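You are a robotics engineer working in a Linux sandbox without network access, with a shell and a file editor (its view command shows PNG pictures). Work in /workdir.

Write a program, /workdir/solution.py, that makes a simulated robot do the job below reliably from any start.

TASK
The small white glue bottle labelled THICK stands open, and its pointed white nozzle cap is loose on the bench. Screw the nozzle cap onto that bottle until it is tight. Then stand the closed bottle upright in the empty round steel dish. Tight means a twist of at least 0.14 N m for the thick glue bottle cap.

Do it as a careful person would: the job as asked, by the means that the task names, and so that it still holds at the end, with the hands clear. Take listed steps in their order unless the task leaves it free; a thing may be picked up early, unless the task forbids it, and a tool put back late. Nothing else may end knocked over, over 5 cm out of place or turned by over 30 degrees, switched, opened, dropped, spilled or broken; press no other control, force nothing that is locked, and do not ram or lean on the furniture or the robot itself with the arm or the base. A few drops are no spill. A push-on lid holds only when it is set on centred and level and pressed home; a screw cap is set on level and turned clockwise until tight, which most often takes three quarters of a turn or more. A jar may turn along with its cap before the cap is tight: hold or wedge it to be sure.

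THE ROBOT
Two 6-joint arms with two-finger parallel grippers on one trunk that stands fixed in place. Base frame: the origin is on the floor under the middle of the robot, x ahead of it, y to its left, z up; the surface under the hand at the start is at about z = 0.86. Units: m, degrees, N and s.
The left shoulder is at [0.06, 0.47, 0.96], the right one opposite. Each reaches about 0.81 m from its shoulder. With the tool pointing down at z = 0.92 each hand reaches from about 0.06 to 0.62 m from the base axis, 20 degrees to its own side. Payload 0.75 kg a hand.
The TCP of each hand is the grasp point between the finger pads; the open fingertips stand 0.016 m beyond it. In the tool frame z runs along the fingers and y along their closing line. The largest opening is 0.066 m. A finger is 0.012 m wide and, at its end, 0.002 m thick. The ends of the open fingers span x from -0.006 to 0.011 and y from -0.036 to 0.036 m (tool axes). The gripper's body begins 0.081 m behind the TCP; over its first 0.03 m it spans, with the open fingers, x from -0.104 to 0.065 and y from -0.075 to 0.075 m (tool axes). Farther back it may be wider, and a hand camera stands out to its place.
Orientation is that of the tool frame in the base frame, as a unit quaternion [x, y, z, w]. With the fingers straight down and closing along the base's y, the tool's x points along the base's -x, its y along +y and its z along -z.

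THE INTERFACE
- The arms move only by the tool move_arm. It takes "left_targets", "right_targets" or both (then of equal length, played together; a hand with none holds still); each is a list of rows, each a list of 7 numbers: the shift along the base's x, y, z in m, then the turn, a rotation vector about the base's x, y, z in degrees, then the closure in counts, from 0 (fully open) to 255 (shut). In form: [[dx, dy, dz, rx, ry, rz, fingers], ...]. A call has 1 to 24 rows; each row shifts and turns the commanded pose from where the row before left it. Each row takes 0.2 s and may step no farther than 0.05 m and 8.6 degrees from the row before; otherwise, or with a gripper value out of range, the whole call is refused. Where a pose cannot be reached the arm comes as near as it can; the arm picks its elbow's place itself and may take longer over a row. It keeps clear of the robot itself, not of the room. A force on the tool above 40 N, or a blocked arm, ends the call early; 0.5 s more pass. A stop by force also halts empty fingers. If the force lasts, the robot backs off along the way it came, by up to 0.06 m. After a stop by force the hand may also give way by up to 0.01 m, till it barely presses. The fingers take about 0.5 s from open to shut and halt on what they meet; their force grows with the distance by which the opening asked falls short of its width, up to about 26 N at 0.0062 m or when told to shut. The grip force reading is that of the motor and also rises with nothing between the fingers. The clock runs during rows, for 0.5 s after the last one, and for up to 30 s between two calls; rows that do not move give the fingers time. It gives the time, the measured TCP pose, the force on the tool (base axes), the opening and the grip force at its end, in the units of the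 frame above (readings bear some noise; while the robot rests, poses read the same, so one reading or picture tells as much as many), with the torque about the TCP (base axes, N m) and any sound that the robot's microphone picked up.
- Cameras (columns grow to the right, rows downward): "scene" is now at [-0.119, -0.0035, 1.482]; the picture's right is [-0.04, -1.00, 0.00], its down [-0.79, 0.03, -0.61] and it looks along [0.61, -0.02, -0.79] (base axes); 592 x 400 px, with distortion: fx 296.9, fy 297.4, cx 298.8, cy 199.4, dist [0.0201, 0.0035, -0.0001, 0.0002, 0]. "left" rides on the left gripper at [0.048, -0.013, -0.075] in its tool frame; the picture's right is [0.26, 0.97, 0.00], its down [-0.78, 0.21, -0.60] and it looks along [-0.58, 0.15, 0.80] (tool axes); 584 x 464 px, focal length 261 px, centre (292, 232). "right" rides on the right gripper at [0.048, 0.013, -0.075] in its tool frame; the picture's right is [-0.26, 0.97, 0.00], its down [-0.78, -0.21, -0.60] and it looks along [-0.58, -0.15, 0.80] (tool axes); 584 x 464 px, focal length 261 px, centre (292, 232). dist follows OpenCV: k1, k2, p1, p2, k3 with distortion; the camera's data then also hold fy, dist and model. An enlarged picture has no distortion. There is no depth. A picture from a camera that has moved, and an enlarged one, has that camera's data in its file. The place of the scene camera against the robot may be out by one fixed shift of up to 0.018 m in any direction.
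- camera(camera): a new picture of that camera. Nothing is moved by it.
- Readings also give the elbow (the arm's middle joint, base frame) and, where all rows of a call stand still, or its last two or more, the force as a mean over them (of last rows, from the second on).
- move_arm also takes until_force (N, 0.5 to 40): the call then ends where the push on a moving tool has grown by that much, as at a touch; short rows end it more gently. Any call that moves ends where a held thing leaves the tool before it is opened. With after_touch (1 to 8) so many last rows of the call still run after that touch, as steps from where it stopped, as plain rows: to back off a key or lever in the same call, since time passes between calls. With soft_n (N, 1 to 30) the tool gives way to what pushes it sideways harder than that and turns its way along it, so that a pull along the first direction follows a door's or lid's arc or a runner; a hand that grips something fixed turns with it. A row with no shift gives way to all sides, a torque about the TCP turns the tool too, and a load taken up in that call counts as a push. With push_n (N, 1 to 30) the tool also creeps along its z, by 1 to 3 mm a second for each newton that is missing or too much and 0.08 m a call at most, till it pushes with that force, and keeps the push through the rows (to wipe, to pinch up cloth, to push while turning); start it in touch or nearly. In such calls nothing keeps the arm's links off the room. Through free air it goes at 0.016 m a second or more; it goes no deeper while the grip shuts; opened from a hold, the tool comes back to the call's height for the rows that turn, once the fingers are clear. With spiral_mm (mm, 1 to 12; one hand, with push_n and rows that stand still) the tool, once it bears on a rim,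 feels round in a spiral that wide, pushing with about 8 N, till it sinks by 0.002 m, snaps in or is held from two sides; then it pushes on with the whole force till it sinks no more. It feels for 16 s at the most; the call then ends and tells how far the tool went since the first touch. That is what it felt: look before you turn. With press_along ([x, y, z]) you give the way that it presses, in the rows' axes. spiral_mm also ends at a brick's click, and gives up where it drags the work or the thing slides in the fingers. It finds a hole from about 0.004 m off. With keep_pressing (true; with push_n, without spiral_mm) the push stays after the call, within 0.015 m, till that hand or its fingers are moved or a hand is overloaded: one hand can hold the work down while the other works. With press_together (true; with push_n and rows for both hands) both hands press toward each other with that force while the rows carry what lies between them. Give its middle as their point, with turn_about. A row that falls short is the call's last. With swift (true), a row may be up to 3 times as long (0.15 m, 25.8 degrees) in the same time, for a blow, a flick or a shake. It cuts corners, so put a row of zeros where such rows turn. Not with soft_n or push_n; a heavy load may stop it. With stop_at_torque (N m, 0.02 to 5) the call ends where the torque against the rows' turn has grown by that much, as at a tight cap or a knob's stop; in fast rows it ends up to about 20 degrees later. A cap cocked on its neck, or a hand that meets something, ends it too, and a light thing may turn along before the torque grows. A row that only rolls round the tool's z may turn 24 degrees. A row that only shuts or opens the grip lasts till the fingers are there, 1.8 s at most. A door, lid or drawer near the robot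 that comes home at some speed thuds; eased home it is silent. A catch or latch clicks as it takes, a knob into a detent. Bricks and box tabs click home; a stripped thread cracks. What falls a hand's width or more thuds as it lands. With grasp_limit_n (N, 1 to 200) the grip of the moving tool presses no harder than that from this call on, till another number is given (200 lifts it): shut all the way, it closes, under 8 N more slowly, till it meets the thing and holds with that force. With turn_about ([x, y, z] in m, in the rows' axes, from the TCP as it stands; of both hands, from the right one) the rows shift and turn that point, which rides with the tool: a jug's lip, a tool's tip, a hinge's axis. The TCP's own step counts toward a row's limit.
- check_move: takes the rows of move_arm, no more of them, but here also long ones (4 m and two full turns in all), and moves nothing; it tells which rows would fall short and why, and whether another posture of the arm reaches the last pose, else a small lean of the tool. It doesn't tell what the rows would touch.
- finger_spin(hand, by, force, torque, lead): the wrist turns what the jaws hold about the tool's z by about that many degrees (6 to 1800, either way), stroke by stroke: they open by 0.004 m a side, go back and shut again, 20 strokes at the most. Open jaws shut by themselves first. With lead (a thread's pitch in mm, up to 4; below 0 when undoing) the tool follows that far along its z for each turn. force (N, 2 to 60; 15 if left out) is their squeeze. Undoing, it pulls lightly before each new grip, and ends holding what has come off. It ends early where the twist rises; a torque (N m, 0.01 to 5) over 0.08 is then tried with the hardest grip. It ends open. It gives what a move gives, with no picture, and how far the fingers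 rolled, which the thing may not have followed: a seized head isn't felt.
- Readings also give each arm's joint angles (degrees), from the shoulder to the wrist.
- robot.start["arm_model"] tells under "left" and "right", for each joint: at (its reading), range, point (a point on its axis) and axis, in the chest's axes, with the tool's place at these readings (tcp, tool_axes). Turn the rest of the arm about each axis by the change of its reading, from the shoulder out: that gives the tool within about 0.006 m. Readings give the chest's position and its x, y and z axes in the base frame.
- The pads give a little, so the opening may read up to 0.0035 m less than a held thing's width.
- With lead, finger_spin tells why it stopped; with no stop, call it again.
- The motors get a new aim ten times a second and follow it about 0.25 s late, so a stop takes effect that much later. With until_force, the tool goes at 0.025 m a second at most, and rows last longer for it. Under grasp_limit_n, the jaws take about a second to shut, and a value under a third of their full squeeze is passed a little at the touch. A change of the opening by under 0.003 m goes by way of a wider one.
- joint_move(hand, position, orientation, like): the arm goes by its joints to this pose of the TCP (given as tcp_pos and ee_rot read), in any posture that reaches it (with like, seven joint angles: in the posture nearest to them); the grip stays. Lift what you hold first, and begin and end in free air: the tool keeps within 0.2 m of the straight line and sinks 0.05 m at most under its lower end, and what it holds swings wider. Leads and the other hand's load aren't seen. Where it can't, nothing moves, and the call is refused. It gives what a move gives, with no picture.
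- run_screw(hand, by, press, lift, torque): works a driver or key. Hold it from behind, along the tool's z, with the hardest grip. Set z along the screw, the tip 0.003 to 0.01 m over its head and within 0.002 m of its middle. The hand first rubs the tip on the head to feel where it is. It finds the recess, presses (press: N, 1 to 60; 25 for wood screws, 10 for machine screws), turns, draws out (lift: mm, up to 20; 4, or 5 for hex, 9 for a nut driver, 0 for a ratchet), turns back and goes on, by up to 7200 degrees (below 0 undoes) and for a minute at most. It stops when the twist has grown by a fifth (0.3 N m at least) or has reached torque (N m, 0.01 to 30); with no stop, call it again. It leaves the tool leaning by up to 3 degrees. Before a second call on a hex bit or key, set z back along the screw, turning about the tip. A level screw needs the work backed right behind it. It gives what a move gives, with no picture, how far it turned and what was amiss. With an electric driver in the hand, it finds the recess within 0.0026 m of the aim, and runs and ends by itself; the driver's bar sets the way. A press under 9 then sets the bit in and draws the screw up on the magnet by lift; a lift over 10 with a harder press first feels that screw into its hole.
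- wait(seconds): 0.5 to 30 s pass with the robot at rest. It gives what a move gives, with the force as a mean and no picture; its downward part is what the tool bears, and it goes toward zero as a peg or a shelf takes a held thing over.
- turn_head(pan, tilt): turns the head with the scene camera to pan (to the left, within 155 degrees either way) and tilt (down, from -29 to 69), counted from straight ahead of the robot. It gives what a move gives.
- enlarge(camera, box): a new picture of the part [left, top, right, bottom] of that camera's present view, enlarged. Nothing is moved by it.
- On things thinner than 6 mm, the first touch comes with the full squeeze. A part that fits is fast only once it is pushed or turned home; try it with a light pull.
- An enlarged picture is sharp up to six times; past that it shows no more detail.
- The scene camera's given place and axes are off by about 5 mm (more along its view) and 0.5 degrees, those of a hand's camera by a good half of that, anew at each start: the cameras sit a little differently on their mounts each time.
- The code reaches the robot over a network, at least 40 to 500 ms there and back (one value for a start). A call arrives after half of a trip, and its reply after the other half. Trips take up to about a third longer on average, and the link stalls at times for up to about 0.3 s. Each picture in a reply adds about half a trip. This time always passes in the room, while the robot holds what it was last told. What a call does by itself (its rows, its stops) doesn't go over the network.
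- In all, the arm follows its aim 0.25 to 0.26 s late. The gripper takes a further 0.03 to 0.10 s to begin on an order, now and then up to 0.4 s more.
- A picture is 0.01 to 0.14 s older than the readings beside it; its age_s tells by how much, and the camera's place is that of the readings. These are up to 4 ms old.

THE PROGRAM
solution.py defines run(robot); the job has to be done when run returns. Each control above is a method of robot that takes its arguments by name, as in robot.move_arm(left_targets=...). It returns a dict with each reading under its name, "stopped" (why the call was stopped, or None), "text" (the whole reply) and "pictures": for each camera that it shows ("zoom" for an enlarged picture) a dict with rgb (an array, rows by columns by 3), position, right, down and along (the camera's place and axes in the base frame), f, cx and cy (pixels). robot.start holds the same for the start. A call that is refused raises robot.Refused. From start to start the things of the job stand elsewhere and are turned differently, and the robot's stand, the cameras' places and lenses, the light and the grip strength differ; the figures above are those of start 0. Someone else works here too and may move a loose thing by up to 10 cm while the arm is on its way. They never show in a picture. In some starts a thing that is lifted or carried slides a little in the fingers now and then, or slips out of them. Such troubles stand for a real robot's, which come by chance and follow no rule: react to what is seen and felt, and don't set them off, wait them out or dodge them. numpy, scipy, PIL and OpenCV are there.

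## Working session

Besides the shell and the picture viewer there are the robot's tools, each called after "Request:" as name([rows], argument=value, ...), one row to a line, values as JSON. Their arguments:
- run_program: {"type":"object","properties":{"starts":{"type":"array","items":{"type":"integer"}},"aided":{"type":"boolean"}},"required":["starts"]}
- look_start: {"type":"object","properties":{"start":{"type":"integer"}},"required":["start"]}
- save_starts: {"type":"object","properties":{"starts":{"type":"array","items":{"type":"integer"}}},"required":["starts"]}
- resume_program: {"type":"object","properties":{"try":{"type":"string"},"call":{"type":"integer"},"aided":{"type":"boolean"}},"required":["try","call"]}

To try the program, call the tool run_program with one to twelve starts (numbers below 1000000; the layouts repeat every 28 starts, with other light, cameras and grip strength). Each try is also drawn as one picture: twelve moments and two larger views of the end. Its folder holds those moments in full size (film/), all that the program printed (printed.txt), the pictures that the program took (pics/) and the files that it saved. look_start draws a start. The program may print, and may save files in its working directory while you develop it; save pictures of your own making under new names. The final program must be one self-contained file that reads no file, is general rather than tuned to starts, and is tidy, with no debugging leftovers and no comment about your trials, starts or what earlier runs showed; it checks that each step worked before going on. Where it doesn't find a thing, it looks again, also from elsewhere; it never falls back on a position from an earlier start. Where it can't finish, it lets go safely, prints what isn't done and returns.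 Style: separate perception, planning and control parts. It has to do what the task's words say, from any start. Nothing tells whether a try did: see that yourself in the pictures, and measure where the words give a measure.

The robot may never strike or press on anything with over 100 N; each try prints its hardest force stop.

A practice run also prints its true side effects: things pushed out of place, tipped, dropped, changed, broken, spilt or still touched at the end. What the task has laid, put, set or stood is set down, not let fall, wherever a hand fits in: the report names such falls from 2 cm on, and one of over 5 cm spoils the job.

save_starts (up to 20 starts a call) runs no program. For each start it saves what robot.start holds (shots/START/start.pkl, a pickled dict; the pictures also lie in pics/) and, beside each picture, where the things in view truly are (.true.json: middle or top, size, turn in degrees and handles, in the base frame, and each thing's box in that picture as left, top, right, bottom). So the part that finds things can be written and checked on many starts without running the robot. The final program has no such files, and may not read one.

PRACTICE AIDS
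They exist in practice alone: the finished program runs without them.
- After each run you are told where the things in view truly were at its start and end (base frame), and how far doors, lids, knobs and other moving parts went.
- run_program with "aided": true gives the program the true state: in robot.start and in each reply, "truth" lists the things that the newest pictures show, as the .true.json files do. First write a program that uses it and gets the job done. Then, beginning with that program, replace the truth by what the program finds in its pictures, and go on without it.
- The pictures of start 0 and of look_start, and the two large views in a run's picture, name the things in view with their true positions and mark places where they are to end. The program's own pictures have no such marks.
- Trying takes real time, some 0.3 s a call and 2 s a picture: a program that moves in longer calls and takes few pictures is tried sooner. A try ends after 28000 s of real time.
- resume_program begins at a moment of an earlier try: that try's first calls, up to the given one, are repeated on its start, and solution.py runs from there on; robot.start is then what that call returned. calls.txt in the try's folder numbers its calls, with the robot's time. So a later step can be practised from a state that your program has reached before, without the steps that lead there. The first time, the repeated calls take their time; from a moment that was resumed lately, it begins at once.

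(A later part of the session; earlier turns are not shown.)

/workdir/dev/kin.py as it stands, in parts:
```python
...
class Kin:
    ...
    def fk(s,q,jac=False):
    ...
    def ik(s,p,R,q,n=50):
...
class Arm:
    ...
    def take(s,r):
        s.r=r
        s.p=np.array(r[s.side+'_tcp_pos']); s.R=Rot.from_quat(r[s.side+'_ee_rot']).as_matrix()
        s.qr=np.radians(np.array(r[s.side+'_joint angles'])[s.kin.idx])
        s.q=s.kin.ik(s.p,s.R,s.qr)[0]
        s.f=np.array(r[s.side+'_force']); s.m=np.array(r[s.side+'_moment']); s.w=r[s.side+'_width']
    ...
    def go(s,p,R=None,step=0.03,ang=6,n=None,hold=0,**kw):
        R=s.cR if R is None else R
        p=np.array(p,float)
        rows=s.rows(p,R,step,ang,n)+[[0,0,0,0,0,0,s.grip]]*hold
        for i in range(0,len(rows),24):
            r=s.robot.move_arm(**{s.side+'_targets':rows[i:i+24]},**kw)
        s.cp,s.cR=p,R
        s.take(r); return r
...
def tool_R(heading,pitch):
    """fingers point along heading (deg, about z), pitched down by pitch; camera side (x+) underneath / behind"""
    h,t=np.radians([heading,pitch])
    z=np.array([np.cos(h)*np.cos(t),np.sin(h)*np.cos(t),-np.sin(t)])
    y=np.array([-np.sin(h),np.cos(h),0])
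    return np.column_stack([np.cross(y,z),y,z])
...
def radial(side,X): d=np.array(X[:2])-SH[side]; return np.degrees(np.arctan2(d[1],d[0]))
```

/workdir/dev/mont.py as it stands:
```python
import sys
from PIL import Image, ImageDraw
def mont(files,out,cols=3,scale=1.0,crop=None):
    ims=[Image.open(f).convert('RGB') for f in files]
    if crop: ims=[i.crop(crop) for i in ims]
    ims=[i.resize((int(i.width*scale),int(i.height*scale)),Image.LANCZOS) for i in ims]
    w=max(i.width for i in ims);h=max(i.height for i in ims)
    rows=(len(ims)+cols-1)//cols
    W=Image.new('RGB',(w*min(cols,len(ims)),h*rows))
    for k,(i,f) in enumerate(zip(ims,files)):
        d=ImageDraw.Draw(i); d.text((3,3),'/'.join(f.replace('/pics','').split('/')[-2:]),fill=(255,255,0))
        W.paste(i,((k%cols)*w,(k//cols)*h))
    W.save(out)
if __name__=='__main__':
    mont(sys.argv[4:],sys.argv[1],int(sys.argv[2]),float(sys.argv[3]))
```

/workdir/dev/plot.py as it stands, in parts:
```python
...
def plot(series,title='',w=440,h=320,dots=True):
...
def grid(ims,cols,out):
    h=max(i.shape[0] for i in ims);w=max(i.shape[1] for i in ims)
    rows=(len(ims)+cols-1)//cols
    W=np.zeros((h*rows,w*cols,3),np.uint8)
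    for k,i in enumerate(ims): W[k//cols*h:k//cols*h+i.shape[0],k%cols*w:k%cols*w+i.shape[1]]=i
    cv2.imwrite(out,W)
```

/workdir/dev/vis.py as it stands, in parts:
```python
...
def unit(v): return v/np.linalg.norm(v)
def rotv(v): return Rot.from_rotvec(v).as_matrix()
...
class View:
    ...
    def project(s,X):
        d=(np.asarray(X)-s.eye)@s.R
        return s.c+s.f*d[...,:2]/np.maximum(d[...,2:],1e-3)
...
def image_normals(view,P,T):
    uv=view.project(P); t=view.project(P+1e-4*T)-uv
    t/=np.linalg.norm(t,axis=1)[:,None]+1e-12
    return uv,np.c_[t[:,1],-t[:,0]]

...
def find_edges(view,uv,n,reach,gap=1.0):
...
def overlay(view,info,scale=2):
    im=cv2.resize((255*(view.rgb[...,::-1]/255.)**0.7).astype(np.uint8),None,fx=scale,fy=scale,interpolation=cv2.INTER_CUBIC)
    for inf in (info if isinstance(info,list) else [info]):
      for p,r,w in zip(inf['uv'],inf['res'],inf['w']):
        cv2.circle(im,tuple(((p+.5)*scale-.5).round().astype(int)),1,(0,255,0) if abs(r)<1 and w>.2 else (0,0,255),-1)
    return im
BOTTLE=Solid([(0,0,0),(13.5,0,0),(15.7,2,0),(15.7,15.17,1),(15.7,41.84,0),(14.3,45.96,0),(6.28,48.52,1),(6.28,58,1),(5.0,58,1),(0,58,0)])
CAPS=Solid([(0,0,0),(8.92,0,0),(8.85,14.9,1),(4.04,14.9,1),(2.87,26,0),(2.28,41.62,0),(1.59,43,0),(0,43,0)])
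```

```bash
cd /workdir
cat > solution.py <<'E'
import sys,os,pickle
sys.path.insert(0,'/workdir/dev')
from kin import *
def run(robot):
    R=Arm(robot,'right'); L=Arm(robot,'left')
    log=[]
    X=np.array([0.33,-0.10,0.96]); RR=tool_R(radial('right',X),90)
    R.go(X,RR)
    q0,_=R.kin.ik(R.cp,R.cR,R.q)
    def goq(q,tag,n=None,hold=2):
        p,Rr=R.kin.fk(q); r=R.go(p,Rr,hold=hold,n=n)
        log.append((tag,q.copy(),R.q,R.qr,R.p,R.f,R.m,r['time']))
    for j in range(5):
        q=q0.copy(); q[j]-=np.radians(3); goq(q,('pre',j),n=3)
        q=q0.copy(); goq(q,('pre',j),n=3)
        for k in range(20):
            q[j]+=np.radians(0.06); goq(q,('stair',j))
        for k in range(3):
            r=robot.wait(seconds=2); R.take(r); log.append((('wait',j),q.copy(),R.q,R.qr,R.p,R.f,R.m,r['time']))
        goq(q0,('pre',j))
    rng=np.random.default_rng(0)
    for n in (1,3,8):
      for k in range(14):
        t=q0+np.radians(rng.uniform(-0.3,0.3,6))
        goq(t-np.radians([1.0,3.5,1.5,1.5,1.5,1.5])*[1,1,-1,1,1,1],('back',n),n=2,hold=0)
        goq(t,('appr',n),n=n)
    pickle.dump((log,R.kin),open('log.pkl','wb'))
E
```

```text
(no output)
```

Request:
run_program(starts=[16], aided=false)

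```text
start 16: the program ran to its end; ended at 297 s after 215 calls; force stops 0; side effects: none; picture: runs/008_start16/film.png
truly, at the start (base frame, m): thick glue bottle middle [0.401, -0.075, 0.889], turned -176.0 degrees; screw dish top [0.315, 0.068, 0.862], turned -175.0 degrees; steel screw dish middle [0.315, 0.068, 0.869], turned -175.0 degrees; thick glue bottle cap middle [0.35, -0.13, 0.881], turned -90.0 degrees; green battery middle [0.51, -0.135, 0.887], turned -90.0 degrees; black spare pickup middle [0.54, -0.21, 0.873], turned -90.0 degrees; bass thumbwheel middle [0.661, 0.112, 0.971], turned to 0.0 degrees (shut 0.0, open 360.0); soldering iron middle [0.641, -0.335, 0.904], turned 0.0 degrees; pickup selector switch middle [0.6, 0.316, 0.967], turned to -0.0 degrees (shut -22.0, open 22.0); soldering iron stand middle [0.63, -0.335, 0.889], turned -90.0 degrees
truly, at the end (base frame, m): thick glue bottle middle [0.401, -0.075, 0.889], turned -176.0 degrees; screw dish top [0.315, 0.068, 0.862], turned -175.0 degrees; thick glue bottle cap middle [0.35, -0.13, 0.881], turned -90.0 degrees; steel screw dish middle [0.315, 0.068, 0.869], turned -175.0 degrees; green battery middle [0.51, -0.135, 0.887], turned -90.0 degrees; black spare pickup middle [0.54, -0.21, 0.873], turned -90.0 degrees; soldering iron middle [0.641, -0.335, 0.904], turned 0.0 degrees; red test probe middle [0.671, -0.236, 0.868], turned 180.0 degrees; soldering iron stand middle [0.63, -0.335, 0.889], turned -90.0 degrees; tailpiece middle [0.7, -0.01, 0.966], turned to -0.0 degrees (shut 0.0, open 110.0); black test probe middle [0.665, -0.258, 0.868], turned 180.0 degrees; bass thumbwheel middle [0.661, 0.112, 0.971], turned to 0.0 degrees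 (shut 0.0, open 360.0); pickup selector switch middle [0.6, 0.316, 0.967], turned to -0.0 degrees (shut -22.0, open 22.0)
truly, parts that move: bass thumbwheel turns from 0 (shut) to 360 (open) degrees: 0 at the start, 0 to 0 on the way, 0 at the end; pickup selector switch turns from -22 (shut) to 22 (open) degrees: -0 at the start, -0 to -0 on the way, -0 at the end; tailpiece turns from 0 (shut) to 110 (open) degrees: -0 at the start, -0 to -0 on the way, -0 at the end
```

```bash
cd /workdir/runs/008_start16; python3 - <<'E'
import sys;sys.path.insert(0,'/workdir/dev')
from plot import *
from kin import *
import pickle
np.set_printoptions(precision=2,suppress=True,linewidth=200)
L,K=pickle.load(open('log.pkl','rb'))
ims=[]
for j in range(5):
    l=[x for x in L if x[0] in(('stair',j),('wait',j))]
    J=K.fk(l[0][1],True)[2][:3,j]
    d=np.degrees([x[1][j]-l[0][1][j] for x in l]); q=np.degrees([(x[4]-l[0][4])@J/(J@J) for x in l])
    ims.append(plot([(range(len(d)),d),(range(len(d)),q),(range(len(d)),np.degrees([x[3][j]-l[0][3][j] for x in l]))],f'j{j} cmd, from pos, read',h=280))
grid(ims,3,'/tmp/p.png')
for n in(1,3,8):
    l=[x for x in L if x[0]==('appr',n)]
    e=np.degrees([x[1]-x[2] for x in l]); ep=np.array([K.fk(x[1])[0]-x[4] for x in l])*1000
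    print(n,'lag',e.mean(0),'sd',e.std(0),'pos',ep.mean(0),ep.std(0))
E
```

```text
1 lag [ 0.44  0.83 -1.22 -0.71  0.06  0.65] sd [0.1  0.13 0.17 0.13 0.22 0.15] pos [ 2.28  4.9  -0.32] [0.6  0.46 0.58]
3 lag [ 0.44  0.87 -1.36 -0.7   0.15  0.63] sd [0.1  0.11 0.15 0.1  0.16 0.18] pos [2.44 5.18 0.04] [0.48 0.4  0.47]
8 lag [ 0.16  1.04 -1.28 -0.57 -0.11  0.28] sd [0.21 0.11 0.18 0.16 0.26 0.33] pos [ 4.19  4.59 -1.74] [1.19 0.66 1.11]
```

View /tmp/p.png

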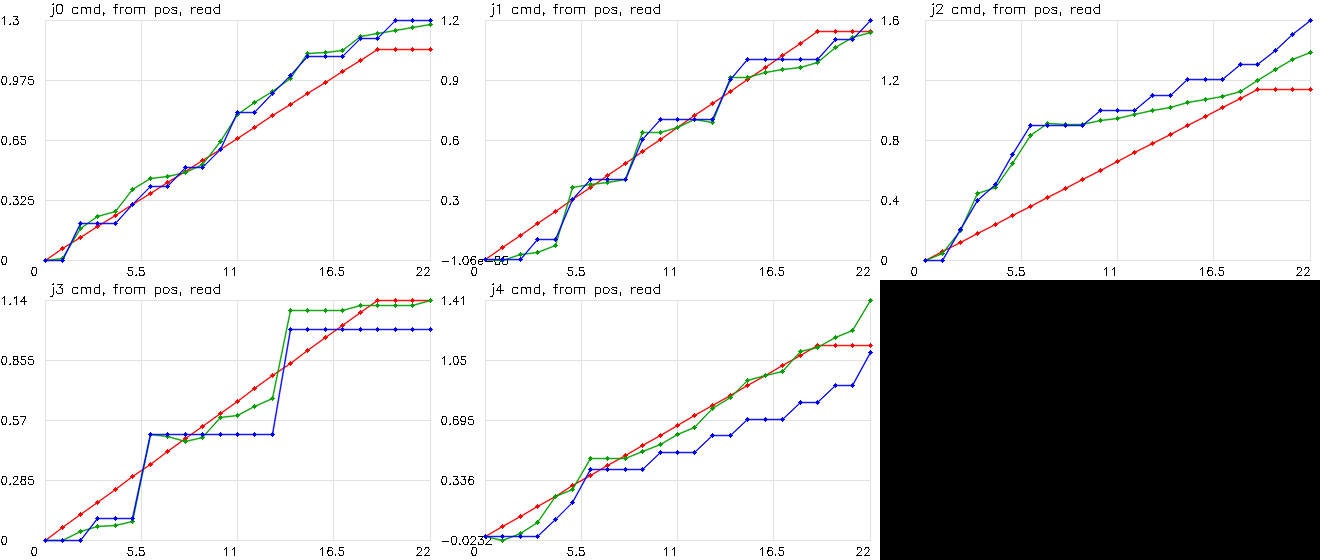

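```bash
cd /workdir; python3 - <<'E'
import sys;sys.path.insert(0,'/workdir/dev')
from kin import *
import pickle
np.set_printoptions(precision=2,suppress=True,linewidth=200)
for run in('007_start7','007_start9','007_start13'):
  st,F=pickle.load(open(f'/workdir/runs/{run}/fits.pkl','rb'))
  for side in('left','right'):
    O=[o for o in F if o['side']==side]
    Rs=[Rot.from_quat(o['arm'][side+'_ee_rot']).as_matrix() for o in O]
    M=Rot.from_matrix([R.T@o['Rc'] for R,o in zip(Rs,O)]); m=M.mean()
    A=np.vstack([np.c_[R,np.eye(3)] for R in Rs]); b=np.concatenate([o['eye']-o['arm'][side+'_tcp_pos'] for o in O])
    x=np.linalg.lstsq(A,b,rcond=None)[0]
    K=Kin(st['arm_model'][side],np.array(st['chest position']))
    e=np.array([K.fk(np.radians(np.array(o['arm'][side+'_joint angles'])[K.idx]))[0]-o['arm'][side+'_tcp_pos'] for o in O])*1000
    print(side,x*1000,(A@x-b).std()*1000,np.round(m.as_matrix()[:,[0,2]].T.ravel(),4).tolist(),np.degrees((M*m.inv()).magnitude()).mean(),e.mean(0),e.std(0))
L,K=pickle.load(open('runs/008_start16/log.pkl','rb'))
for x in L:
    if x[0] in(('appr',8),) : print(np.degrees(x[1]-x[2]),(K.fk(x[1])[0]-x[4])*1000)
E
```

```text
left [ 48.23 -12.79 -74.6    0.17  -0.67  -0.34] 0.19301944614120908 [0.2551, 0.9669, -0.0005, -0.5775, 0.1528, 0.802] 0.08873999083796558 [ 0.11  0.2  -0.23] [0.25 0.28 0.38]
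right [ 48.3   12.84 -74.67   0.38  -0.66  -0.04] 0.15487491103285864 [-0.2565, 0.9665, 0.0002, -0.5776, -0.1535, 0.8018] 0.07341851720717839 [ 0.08  0.06 -0.18] [0.25 0.24 0.36]
left [ 48.25 -12.68 -74.83  -0.51  -0.87  -0.71] 0.20614611869834126 [0.2547, 0.967, -0.0, -0.5769, 0.152, 0.8025] 0.07648659638199362 [-0.16  0.16 -0.13] [0.33 0.19 0.33]
right [ 48.15  12.73 -74.66  -0.4   -0.84  -0.06] 0.16769871975427988 [-0.2571, 0.9664, -0.0002, -0.5768, -0.1533, 0.8023] 0.08252719420850188 [0.01 0.18 0.06] [0.22 0.2  0.31]
left [ 48.27 -12.8  -74.72  -0.13  -0.88  -0.54] 0.16268939690742446 [0.2572, 0.9664, 0.001, -0.577, 0.1527, 0.8023] 0.08850602373750008 [-0.12 -0.08 -0.09] [0.24 0.21 0.32]
right [ 48.27  12.69 -74.52  -0.08  -0.8    0.14] 0.17755447255535473 [-0.2551, 0.9669, -0.0, -0.5763, -0.152, 0.803] 0.09448802753206319 [-0.02  0.07  0.01] [0.25 0.21 0.27]
[ 0.46  1.1  -1.63 -0.64  0.28  0.76] [ 2.57  6.02 -0.37]
[ 0.51  0.85 -1.3  -0.98  0.06  0.8 ] [ 2.77  4.93 -0.2 ]
[ 0.38  1.   -1.41 -0.52  0.23  0.72] [ 2.32  5.24 -0.68]
[ 0.33  1.06 -1.36 -0.63  0.09  0.67] [ 3.05  4.98 -1.46]
[ 0.32  1.04 -1.38 -0.69 -0.07  0.48] [ 3.73  5.33 -1.21]
[ 0.24  0.83 -1.2  -0.66  0.01  0.24] [ 3.44  4.18 -0.47]
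[ 0.06  1.09 -1.27 -0.42 -0.04  0.21] [ 4.27  4.19 -2.11]
[ 0.    1.1  -1.49 -0.49  0.12  0.12] [ 5.08  4.1  -1.11]
[ 0.12  1.07 -1.35 -0.68 -0.36  0.06] [ 5.44  5.17 -1.63]
[ 0.06  0.88 -0.96 -0.55 -0.42 -0.05] [ 4.54  3.85 -2.08]
[ 0.09  1.14 -1.13 -0.55 -0.24  0.13] [ 4.45  4.17 -3.28]
[-0.05  1.21 -1.2  -0.29 -0.3   0.03] [ 4.97  4.4  -3.44]
[-0.15  1.16 -1.21 -0.43 -0.37  0.15] [ 6.18  3.89 -3.04]
[-0.12  1.03 -0.97 -0.43 -0.6  -0.34] [ 5.78  3.79 -3.25]
```

```bash
cd /workdir; cat > solution.py <<'E'
import sys,os,pickle
sys.path.insert(0,'/workdir/dev')
from kin import *
def run(robot):
    R=Arm(robot,'right'); L=Arm(robot,'left')
    log=[]
    L.go([0.33,0.33,0.95],tool_R(-20,90)); R.go([0.33,-0.33,0.95],tool_R(20,90))
    for A in(L,R):
        for g in(0,100,185,255):
            A.grip=g; A.go(A.cp,hold=6)
            r=robot.enlarge(camera=A.side,box=[166,105,418,305]); r['w']=A.w; r['side']=A.side;r['arm']=A.r; log.append(r)
    pickle.dump(dict(log=log,start=robot.start),open('log.pkl','wb'))
E
```

```text
(no output)
```

Request:
run_program(starts=[7,9,13], aided=true)

```text
start 7: the program ran to its end; ended at 26 s after 18 calls; force stops 0; side effects: none; picture: runs/009_start7/film.png
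truly, at the start (base frame, m): thick glue bottle middle [0.368, -0.004, 0.889], turned -3.0 degrees; screw dish top [0.379, 0.109, 0.862], turned -152.0 degrees; thick glue bottle cap middle [0.35, -0.13, 0.881], turned -90.0 degrees; steel screw dish middle [0.379, 0.109, 0.869], turned -152.0 degrees; green battery middle [0.51, -0.135, 0.887], turned -90.0 degrees; black spare pickup middle [0.54, -0.21, 0.873], turned -90.0 degrees; pickup selector switch middle [0.6, 0.316, 0.967], turned to -0.0 degrees (shut -22.0, open 22.0); bass thumbwheel middle [0.661, 0.112, 0.971], turned to 0.0 degrees (shut 0.0, open 360.0); soldering iron middle [0.641, -0.335, 0.904], turned 0.0 degrees; tailpiece middle [0.7, -0.01, 0.966], turned to -0.0 degrees (shut 0.0, open 110.0)
truly, at the end (base frame, m): thick glue bottle middle [0.368, -0.004, 0.889], turned -3.0 degrees; screw dish top [0.379, 0.109, 0.862], turned -152.0 degrees; thick glue bottle cap middle [0.35, -0.13, 0.881], turned -90.0 degrees; steel screw dish middle [0.379, 0.109, 0.869], turned -152.0 degrees; black spare pickup middle [0.54, -0.21, 0.873], turned -90.0 degrees; pickup selector switch middle [0.6, 0.316, 0.967], turned to -0.0 degrees (shut -22.0, open 22.0); green battery middle [0.51, -0.135, 0.887], turned -90.0 degrees; guitar bridge middle [0.545, 0.485, 0.869], turned -10.0 degrees; soldering iron middle [0.641, -0.335, 0.904], turned 0.0 degrees; green buffing compound bar middle [0.603, 0.432, 0.871], turned -84.0 degrees; soldering iron stand middle [0.63, -0.335, 0.889], turned -90.0 degrees; soldering iron cord middle [0.61, -0.475, 0.868]; top tool chest drawer middle [0.461, -0.47, 0.651], slid to 0.0 (shut 0.0, open 0.375); black test probe middle [0.665, -0.258, 0.868],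 turned 180.0 degrees; red test probe middle [0.671, -0.236, 0.868], turned 180.0 degrees; gold guitar middle [0.7, 0.398, 0.926], turned -90.0 degrees
truly, parts that move: pickup selector switch turns from -22 (shut) to 22 (open) degrees: -0 at the start, -0 to -0 on the way, -0 at the end; bass thumbwheel turns from 0 (shut) to 360 (open) degrees: 0 at the start, 0 to 0 on the way, 0 at the end; tailpiece turns from 0 (shut) to 110 (open) degrees: -0 at the start, -0 to -0 on the way, -0 at the end; top tool chest drawer slides from 0 (shut) to 375 (open) mm: 0 at the start, 0 to 0 on the way, 0 at the end

start 9: the program ran to its end; ended at 27 s after 18 calls; force stops 0; side effects: none; picture: runs/009_start9/film.png
truly, at the start (base frame, m): thick glue bottle middle [0.295, -0.014, 0.889], turned -12.0 degrees; screw dish top [0.32, 0.217, 0.862], turned 105.0 degrees; steel screw dish middle [0.32, 0.217, 0.869], turned 105.0 degrees; thick glue bottle cap middle [0.4, -0.13, 0.881], turned -90.0 degrees; green battery middle [0.56, -0.135, 0.887], turned -90.0 degrees; pickup selector switch middle [0.65, 0.316, 0.967], turned to -0.0 degrees (shut -22.0, open 22.0); bass thumbwheel middle [0.711, 0.112, 0.971], turned to 0.0 degrees (shut 0.0, open 360.0); black spare pickup middle [0.59, -0.21, 0.873], turned -90.0 degrees
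truly, at the end (base frame, m): thick glue bottle middle [0.295, -0.014, 0.889], turned -12.0 degrees; screw dish top [0.32, 0.217, 0.862], turned 105.0 degrees; steel screw dish middle [0.32, 0.217, 0.869], turned 105.0 degrees; thick glue bottle cap middle [0.4, -0.13, 0.881], turned -90.0 degrees; black spare pickup middle [0.59, -0.21, 0.873], turned -90.0 degrees; green battery middle [0.56, -0.135, 0.887], turned -90.0 degrees; pickup selector switch middle [0.65, 0.316, 0.967], turned to -0.0 degrees (shut -22.0, open 22.0); soldering iron middle [0.691, -0.335, 0.904], turned 0.0 degrees; green buffing compound bar middle [0.653, 0.432, 0.871], turned -84.0 degrees; soldering iron stand middle [0.68, -0.335, 0.889], turned -90.0 degrees; soldering iron cord middle [0.66, -0.475, 0.868]; top tool chest drawer middle [0.511, -0.47, 0.651], slid to 0.0 (shut 0.0, open 0.375); black test probe middle [0.715, -0.258, 0.868], turned 180.0 degrees; red test probe middle [0.721, -0.236, 0.868], turned 180.0 degrees; gold guitar middle [0.75, 0.399, 0.926], turned -90.0 degrees; old toothbrush middle [0.665, 0.58, 0.871], turned -88.0 degrees
truly, parts that move: pickup selector switch turns from -22 (shut) to 22 (open) degrees: -0 at the start, -0 to -0 on the way, -0 at the end; bass thumbwheel turns from 0 (shut) to 360 (open) degrees: 0 at the start, 0 to 0 on the way, 0 at the end; top tool chest drawer slides from 0 (shut) to 375 (open) mm: 0 at the start, 0 to 0 on the way, 0 at the end

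start 13: the program ran to its end; ended at 27 s after 18 calls; force stops 0; side effects: none; picture: runs/009_start13/film.png
truly, at the start (base frame, m): thick glue bottle middle [0.263, 0.031, 0.889], turned 10.0 degrees; screw dish top [0.372, 0.296, 0.862], turned 119.0 degrees; thick glue bottle cap middle [0.35, -0.08, 0.881], turned -90.0 degrees; steel screw dish middle [0.372, 0.296, 0.869], turned 119.0 degrees; green battery middle [0.51, -0.085, 0.887], turned -90.0 degrees; black spare pickup middle [0.54, -0.16, 0.873], turned -90.0 degrees; pickup selector switch middle [0.6, 0.366, 0.967], turned to -0.0 degrees (shut -22.0, open 22.0); bass thumbwheel middle [0.661, 0.162, 0.971], turned to 0.0 degrees (shut 0.0, open 360.0); soldering iron middle [0.641, -0.285, 0.904], turned 0.0 degrees; tailpiece middle [0.7, 0.04, 0.966], turned to -0.0 degrees (shut 0.0, open 110.0); soldering iron stand middle [0.63, -0.285, 0.889], turned -90.0 degrees
truly, at the end (base frame, m): thick glue bottle middle [0.263, 0.031, 0.889], turned 10.0 degrees; screw dish top [0.372, 0.296, 0.862], turned 119.0 degrees; steel screw dish middle [0.372, 0.296, 0.869], turned 119.0 degrees; thick glue bottle cap middle [0.35, -0.08, 0.881], turned -90.0 degrees; pickup selector switch middle [0.6, 0.366, 0.967], turned to -0.0 degrees (shut -22.0, open 22.0); black spare pickup middle [0.54, -0.16, 0.873], turned -90.0 degrees; soldering iron middle [0.641, -0.285, 0.904], turned 0.0 degrees; soldering iron cord middle [0.61, -0.425, 0.868]; soldering iron stand middle [0.63, -0.285, 0.889], turned -90.0 degrees; guitar bridge middle [0.545, 0.535, 0.869], turned -10.0 degrees; green battery middle [0.51, -0.085, 0.887], turned -90.0 degrees; green buffing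 compound bar middle [0.603, 0.482, 0.871], turned -84.0 degrees; top tool chest drawer middle [0.461, -0.42, 0.651], slid to 0.0 (shut 0.0, open 0.375); black test probe middle [0.665, -0.208, 0.868], turned 180.0 degrees; bass thumbwheel middle [0.661, 0.162, 0.971], turned to 0.0 degrees (shut 0.0, open 360.0); gold guitar middle [0.7, 0.448, 0.926], turned -90.0 degrees
truly, parts that move: pickup selector switch turns from -22 (shut) to 22 (open) degrees: -0 at the start, -0 to -0 on the way, -0 at the end; bass thumbwheel turns from 0 (shut) to 360 (open) degrees: 0 at the start, 0 to 0 on the way, 0 at the end; tailpiece turns from 0 (shut) to 110 (open) degrees: -0 at the start, -0 to -0 on the way, -0 at the end; treble thumbwheel turns from 0 (shut) to 360 (open) degrees: 0 at the start, 0 to 0 on the way, 0 at the end; top tool chest drawer slides from 0 (shut) to 375 (open) mm: 0 at the start, 0 to 0 on the way, 0 at the end
```

```bash
cd /workdir; python3 - <<'E'
import sys;sys.path.insert(0,'/workdir/dev')
import pickle,cv2,numpy as np
from plot import grid
D=pickle.load(open('runs/009_start7/log.pkl','rb'))
ims=[]
for k in(0,2,3,4,6,7):
    r=D['log'][k]; im=(255*(r['pictures']['zoom']['rgb'][...,::-1]/255.)**0.55).astype(np.uint8).copy()
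    cv2.putText(im,f"{r['side']} {r['w']}",(5,15),0,.5,(0,0,0)); ims.append(im)
grid(ims,3,'/tmp/m.png'); print([r['w'] for r in D['log']])
E
```

```text
[0.066, 0.0399, 0.0179, 0.0002, 0.066, 0.0402, 0.018, 0.0]
```

View /tmp/m.png

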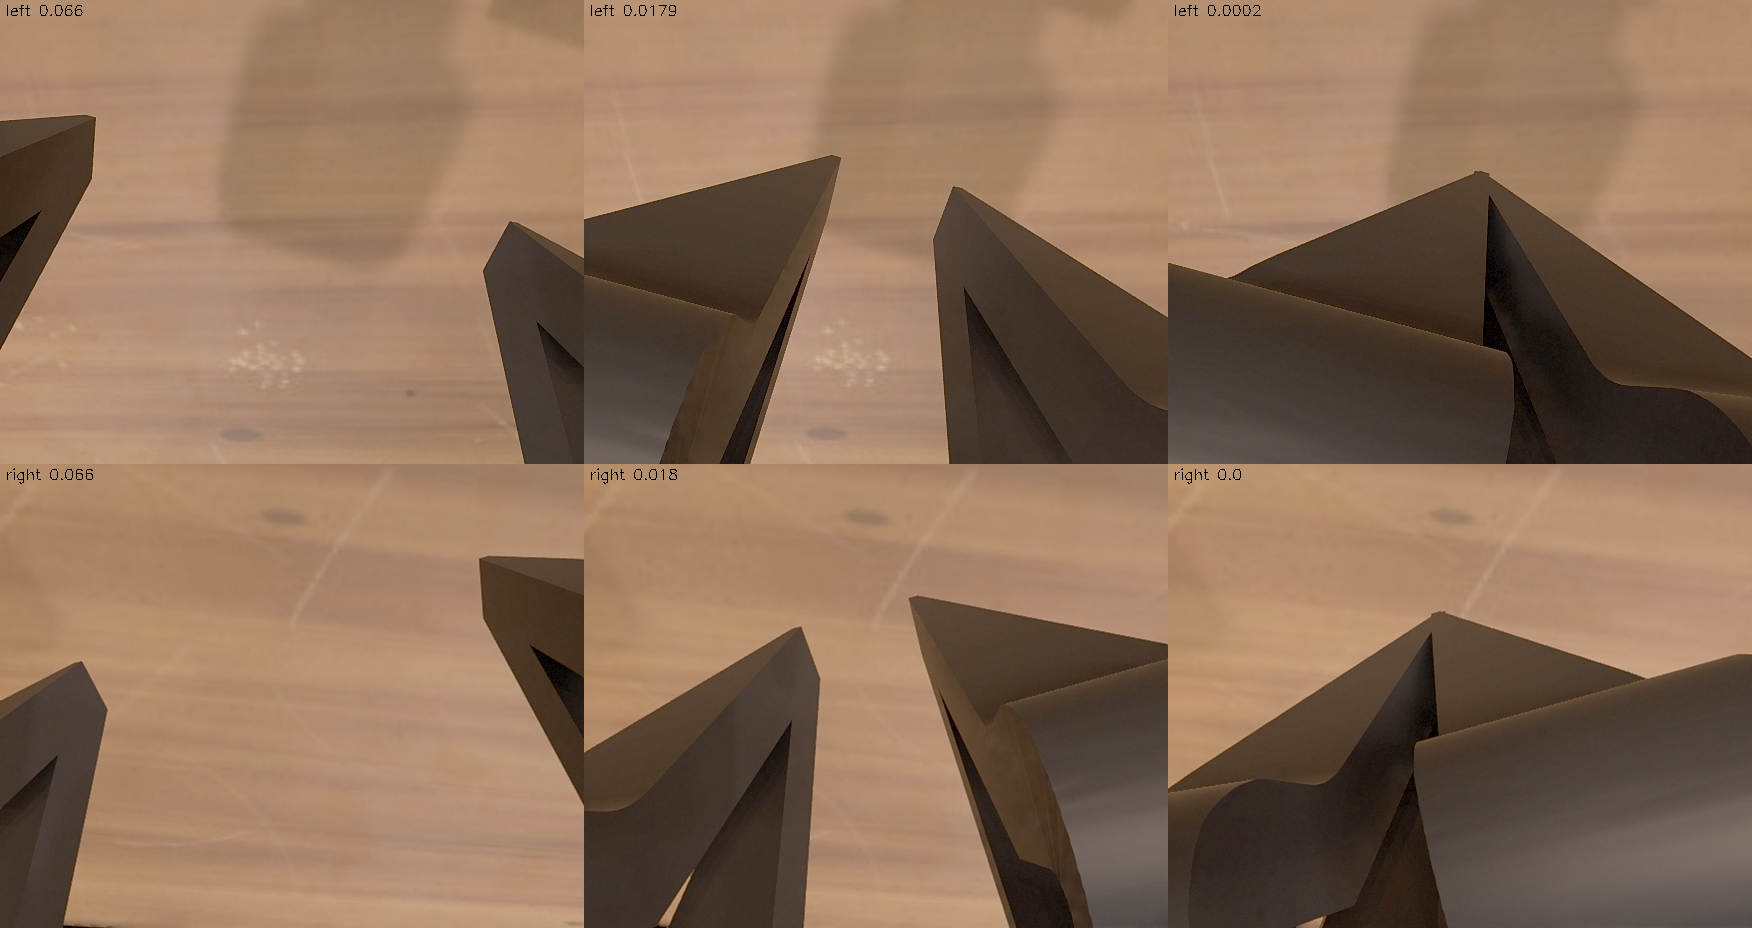

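```bash
cd /workdir; cat > dev/fingerfit.py <<'E'
import sys;sys.path.insert(0,'/workdir/dev')
from vis import *; from plot import grid
import pickle
from scipy.optimize import least_squares
np.set_printoptions(precision=2,suppress=True,linewidth=200)
def nominal(side):
    s=1 if side=='left' else -1
    al=unit(np.array([-0.577,s*0.1527,0.8023])); ri=np.array([s*0.256,0.9667,0]); ri=unit(ri-al*(ri@al))
    return np.array([0.0482,-s*0.0128,-0.0747]),np.column_stack([ri,np.cross(al,ri),al])
BA={(7,'left'):[-1.52,-0.51,2.54,0.19,0.52,0.02],(7,'right'):[-2.14,-0.18,-3.55,-0.38,-0.03,-0.05],(9,'left'):[-1.35,-1.17,-2.33,-0.12,0.15,0.07],(9,'right'):[5.95,-0.41,-2.21,-0.17,0.11,0.13],(13,'left'):[0.03,-3.1,-4.81,-0.47,0.07,0.04],(13,'right'):[0.68,1.52,-4.82,-0.06,0.37,-0.05]}
keys=list(BA); obs=[]
for s in(7,9,13):
    for r in pickle.load(open(f'/workdir/runs/009_start{s}/log.pkl','rb'))['log']:
        if r['w']>0.01: obs.append((keys.index((s,r['side'])),r['side'],{66:66,40:66*(1-100/255),18:66*(1-185/255)}[min((66,40,18),key=lambda w:abs(w-r['w']*1000))],View(r['pictures']['zoom'])))
ba=np.array([BA[k] for k in keys])
for i,k in enumerate(keys): ba[i,:3]+=(np.array([0.048,0.013*(-1 if k[1]=='left' else 1),-0.075])-nominal(k[1])[0])*1000
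g0=np.array([[6,0,16],[-6,0,16],[-10,0,-10],[6,1.5,16],[10,14,-10.]])
t=np.linspace(.06,.94,14)[:,None]
def pts(g,w):
    P=[];T=[]
    for sg in(1,-1):
        G=(g+[0,w/2,0])*[1,sg,1]/1000
        for a,b in((0,1),(1,2),(3,4)): P.append(G[a]+t*(G[b]-G[a]));T.append(np.tile(unit(G[b]-G[a]),(len(t),1)))
    return np.vstack(P),np.vstack(T)
def setcam(v,side,m):
    t0,M=nominal(side); v.eye=t0+m[:3]/1000; v.R=rotv(np.radians(m[3:]))@M
def unpack(x):
    g=g0+x[:15].reshape(5,3); return g,ba+x[15:].reshape(-1,6)
x=np.zeros(15+36); sd=np.r_[[3,3,3,3,3,3,5,5,.01,3,3,1,8,8,.01],np.tile([.4,.4,.8,.1,.1,.1],6)]
for reach in(30,25,20,12,8,5,3,2):
    g,m=unpack(x); tg=[]
    for i,side,w,v in obs:
        setcam(v,side,m[i]); P,T=pts(g,w); uv,n=image_normals(v,P,T); off,wt=find_edges(v,uv,n,reach); tg.append((uv+off[:,None]*n,n,wt))
    def res(x):
        g,m=unpack(x); out=[]
        for (i,side,w,v),(uv,n,wt) in zip(obs,tg):
            setcam(v,side,m[i]); out.append(((v.project(pts(g,w)[0])-uv)*n).sum(1)*wt/max(1,reach/5))
        e=np.concatenate(out); e=np.sign(e)*np.sqrt(np.log1p(e*e))
        return np.r_[e,x/sd]
    x=least_squares(res,x,max_nfev=15).x
g,m=unpack(x); print(g); print(m); print(m-ba); e=res(x)[:-51]; print(np.median(abs(e)),np.mean(abs(e)>1))
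ims=[]
for i,side,w,v in obs[:6]:
    setcam(v,side,m[i]); P,T=pts(g,w); uv,n=image_normals(v,P,T); off,wt=find_edges(v,uv,n,3); ims.append(overlay(v,dict(uv=uv,res=off,w=wt),1))
grid(ims,3,'/tmp/m.png')
E
python3 dev/fingerfit.py
```

```text
[[  6.04  -0.13  13.43]
 [ -0.64  -0.18  13.32]
 [ -9.05   2.14 -10.  ]
 [  8.57   0.69  16.02]
 [ 13.81  11.95 -10.  ]]
[[-1.7  -0.61  2.27  0.16  0.5  -0.12]
 [-2.25  0.11 -3.28 -0.33 -0.03  0.13]
 [-1.88 -1.3  -1.81  0.01  0.15 -0.07]
 [ 5.41 -0.21 -2.96 -0.14  0.08  0.25]
 [-0.22 -2.96 -6.54 -0.49  0.04  0.06]
 [ 0.93  1.84 -4.29 -0.08  0.43 -0.01]]
[[ 0.02  0.1   0.03 -0.03 -0.02 -0.14]
 [ 0.09  0.09  0.57  0.05  0.    0.18]
 [-0.33  0.07  0.82  0.13 -0.   -0.14]
 [-0.34 -0.   -0.45  0.03 -0.03  0.12]
 [-0.05  0.34 -1.43 -0.02 -0.03  0.02]
 [ 0.45  0.12  0.83 -0.02  0.06  0.04]]
0.09943264804004463 0.0
```

View /tmp/m.png

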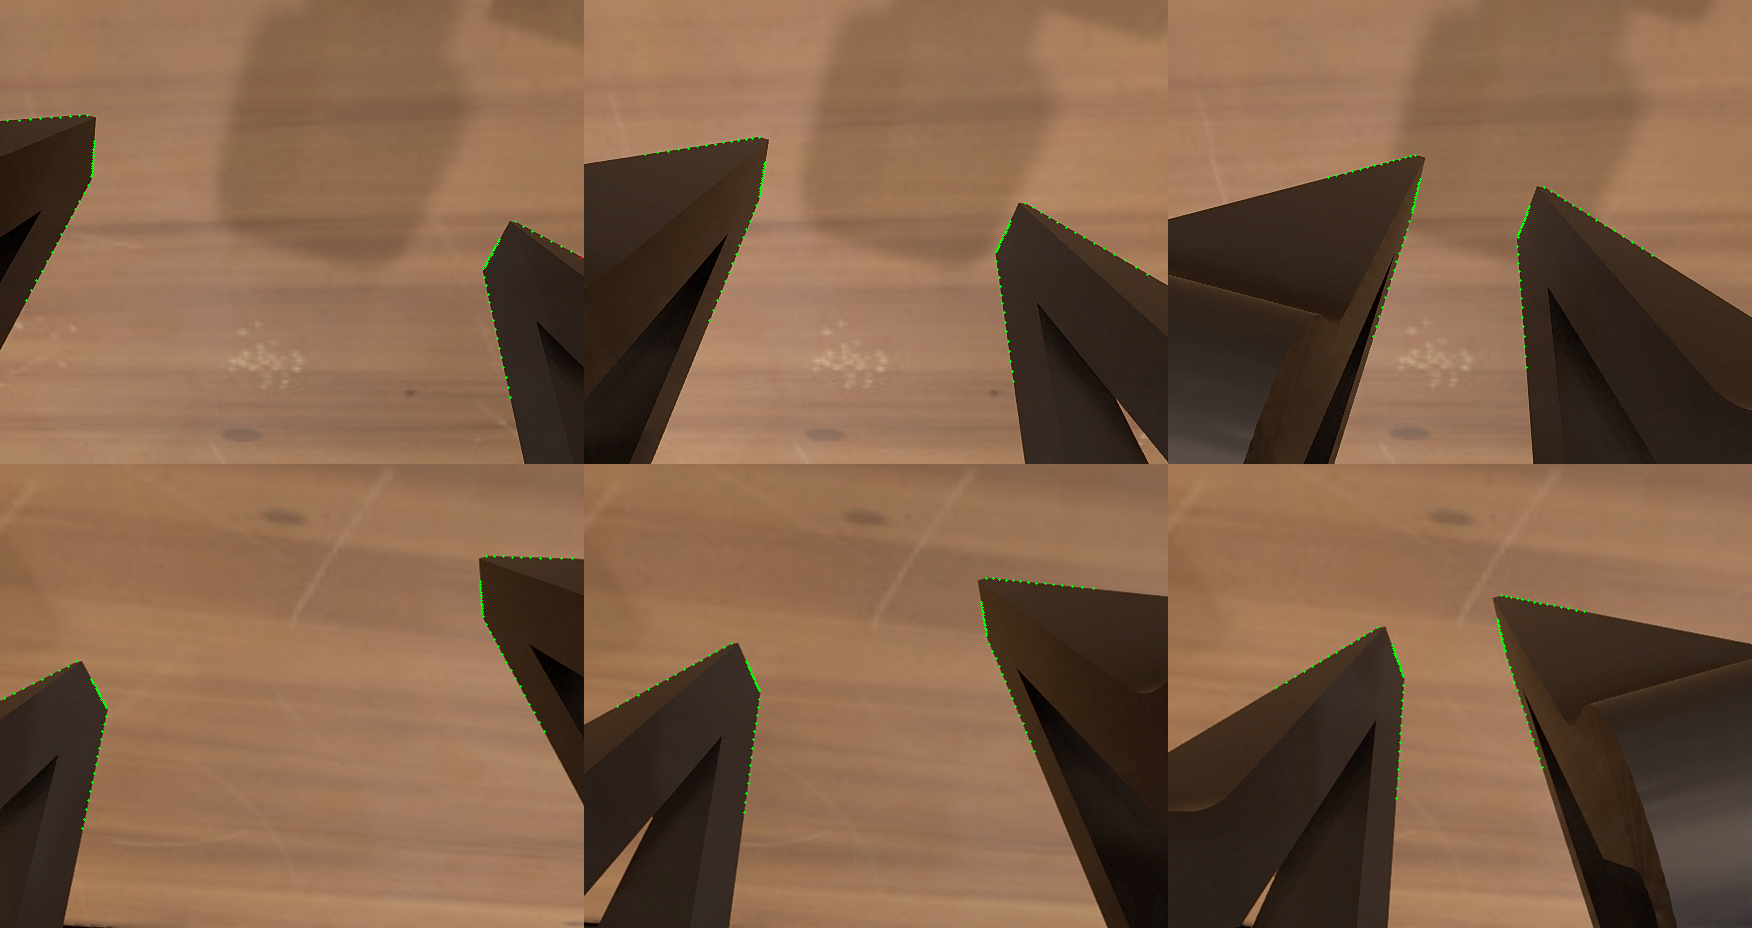

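```bash
cd /workdir; cat > dev/t4.py <<'E'
import sys;sys.path.insert(0,'/workdir/dev')
from kin import *; from vis import unit
import pickle
from scipy.optimize import least_squares
np.set_printoptions(precision=2,suppress=True,linewidth=200)
def nominal(side):
    s=1 if side=='left' else -1
    al=unit(np.array([-0.577,s*0.1527,0.8023])); ri=np.array([s*0.256,0.9667,0]); ri=unit(ri-al*(ri@al))
    return np.array([0.0482,-s*0.0128,-0.0747]),np.column_stack([ri,np.cross(al,ri),al])
FM=np.array([[-1.7,-0.61,2.27,0.16,0.5,-0.12],[-2.25,0.11,-3.28,-0.33,-0.03,0.13],[-1.88,-1.3,-1.81,0.01,0.15,-0.07],[5.41,-0.21,-2.96,-0.14,0.08,0.25],[-0.22,-2.96,-6.54,-0.49,0.04,0.06],[0.93,1.84,-4.29,-0.08,0.43,-0.01]])
sets=[]
for run in('007_start7','007_start9','007_start13'):
  st,F=pickle.load(open(f'/workdir/runs/{run}/fits.pkl','rb'))
  for side in('left','right'):
    K=Kin(st['arm_model'][side],np.array(st['chest position'])); t0,M0=nominal(side)
    O=[o for o in F if o['side']==side and o['q']>0.75]
    for o in O:
        o['R']=o['Rc']@M0.T; o['p']=o['eye']-o['R']@t0
        o['qq']=K.ik(o['p'],o['R'],np.radians(np.array(o['arm'][side+'_joint angles'])[K.idx]))[0]
    sets.append((K,t0,M0,O))
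def res(x,show=False):
    out=[]
    for k,(K,t0,M0,O) in enumerate(sets):
        y=x[5+14*k:19+14*k]
        for o in O:
            p,R=K.fk(o['qq']+np.radians(y[:6])); Rc=R@rotv(np.radians(FM[k,3:]+y[9:12]))@M0; eye=p+R@(t0+(FM[k,:3]+x[1:4]+y[6:9])/1000)
            a=Rc@o['ac']; f=eye+(Rc@o['fc']+a*0.04)*(1+x[0]/100)
            out.append(np.r_[(f-o['X']-[0,0,0.04+x[4]/1000])*1000-[y[12],y[13],0],np.degrees(a[:2])])
    out=np.array(out)
    if show: return out
    return np.r_[(out/[.4,.4,.4,.2,.2]).ravel(),x/np.r_[3,5,5,5,1,np.tile(np.r_[[3]*6,[.3]*3,[.15]*3,.7,.7],6)]]
s=least_squares(res,np.zeros(5+84),max_nfev=8); x=s.x
print('scale%,shift,dz',x[:5],np.sqrt(np.diag(np.linalg.inv(s.jac.T@s.jac)))[:5],res(x,1).std(0)); print(x[5:].reshape(6,14))
E
time python3 dev/t4.py
```

```text
scale%,shift,dz [-1.49 -0.84 -0.03  1.97 -0.44] [0.12 0.16 0.16 0.31 0.4 ] [0.2  0.22 0.19 0.15 0.18]
[[-1.16 -0.33  0.52  3.07 -0.5  -0.48 -0.13  0.04 -0.12  0.03  0.03 -0.    1.01 -1.57]
 [-0.75  0.24 -0.36  1.2   1.83 -2.69  0.   -0.05 -0.01 -0.04  0.01  0.   -0.7  -1.05]
 [ 0.11  0.77 -0.76 -0.68  1.11 -2.82 -0.03 -0.06 -0.24 -0.11  0.03  0.02 -0.16  0.42]
 [-1.84 -0.05 -0.02  4.89  0.25  5.51  0.06  0.01  0.14 -0.05 -0.06  0.02  1.14  1.48]
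 [-1.11 -0.1   0.09  3.16 -0.35  0.34  0.05 -0.04  0.26  0.04 -0.02  0.    1.64 -2.82]
 [ 1.51  0.34 -0.   -4.73  0.48 -1.5   0.04  0.1  -0.02  0.09 -0.05 -0.02 -2.1  -3.91]]
real	0m35.316s
user	0m36.057s
sys	0m0.165s
```

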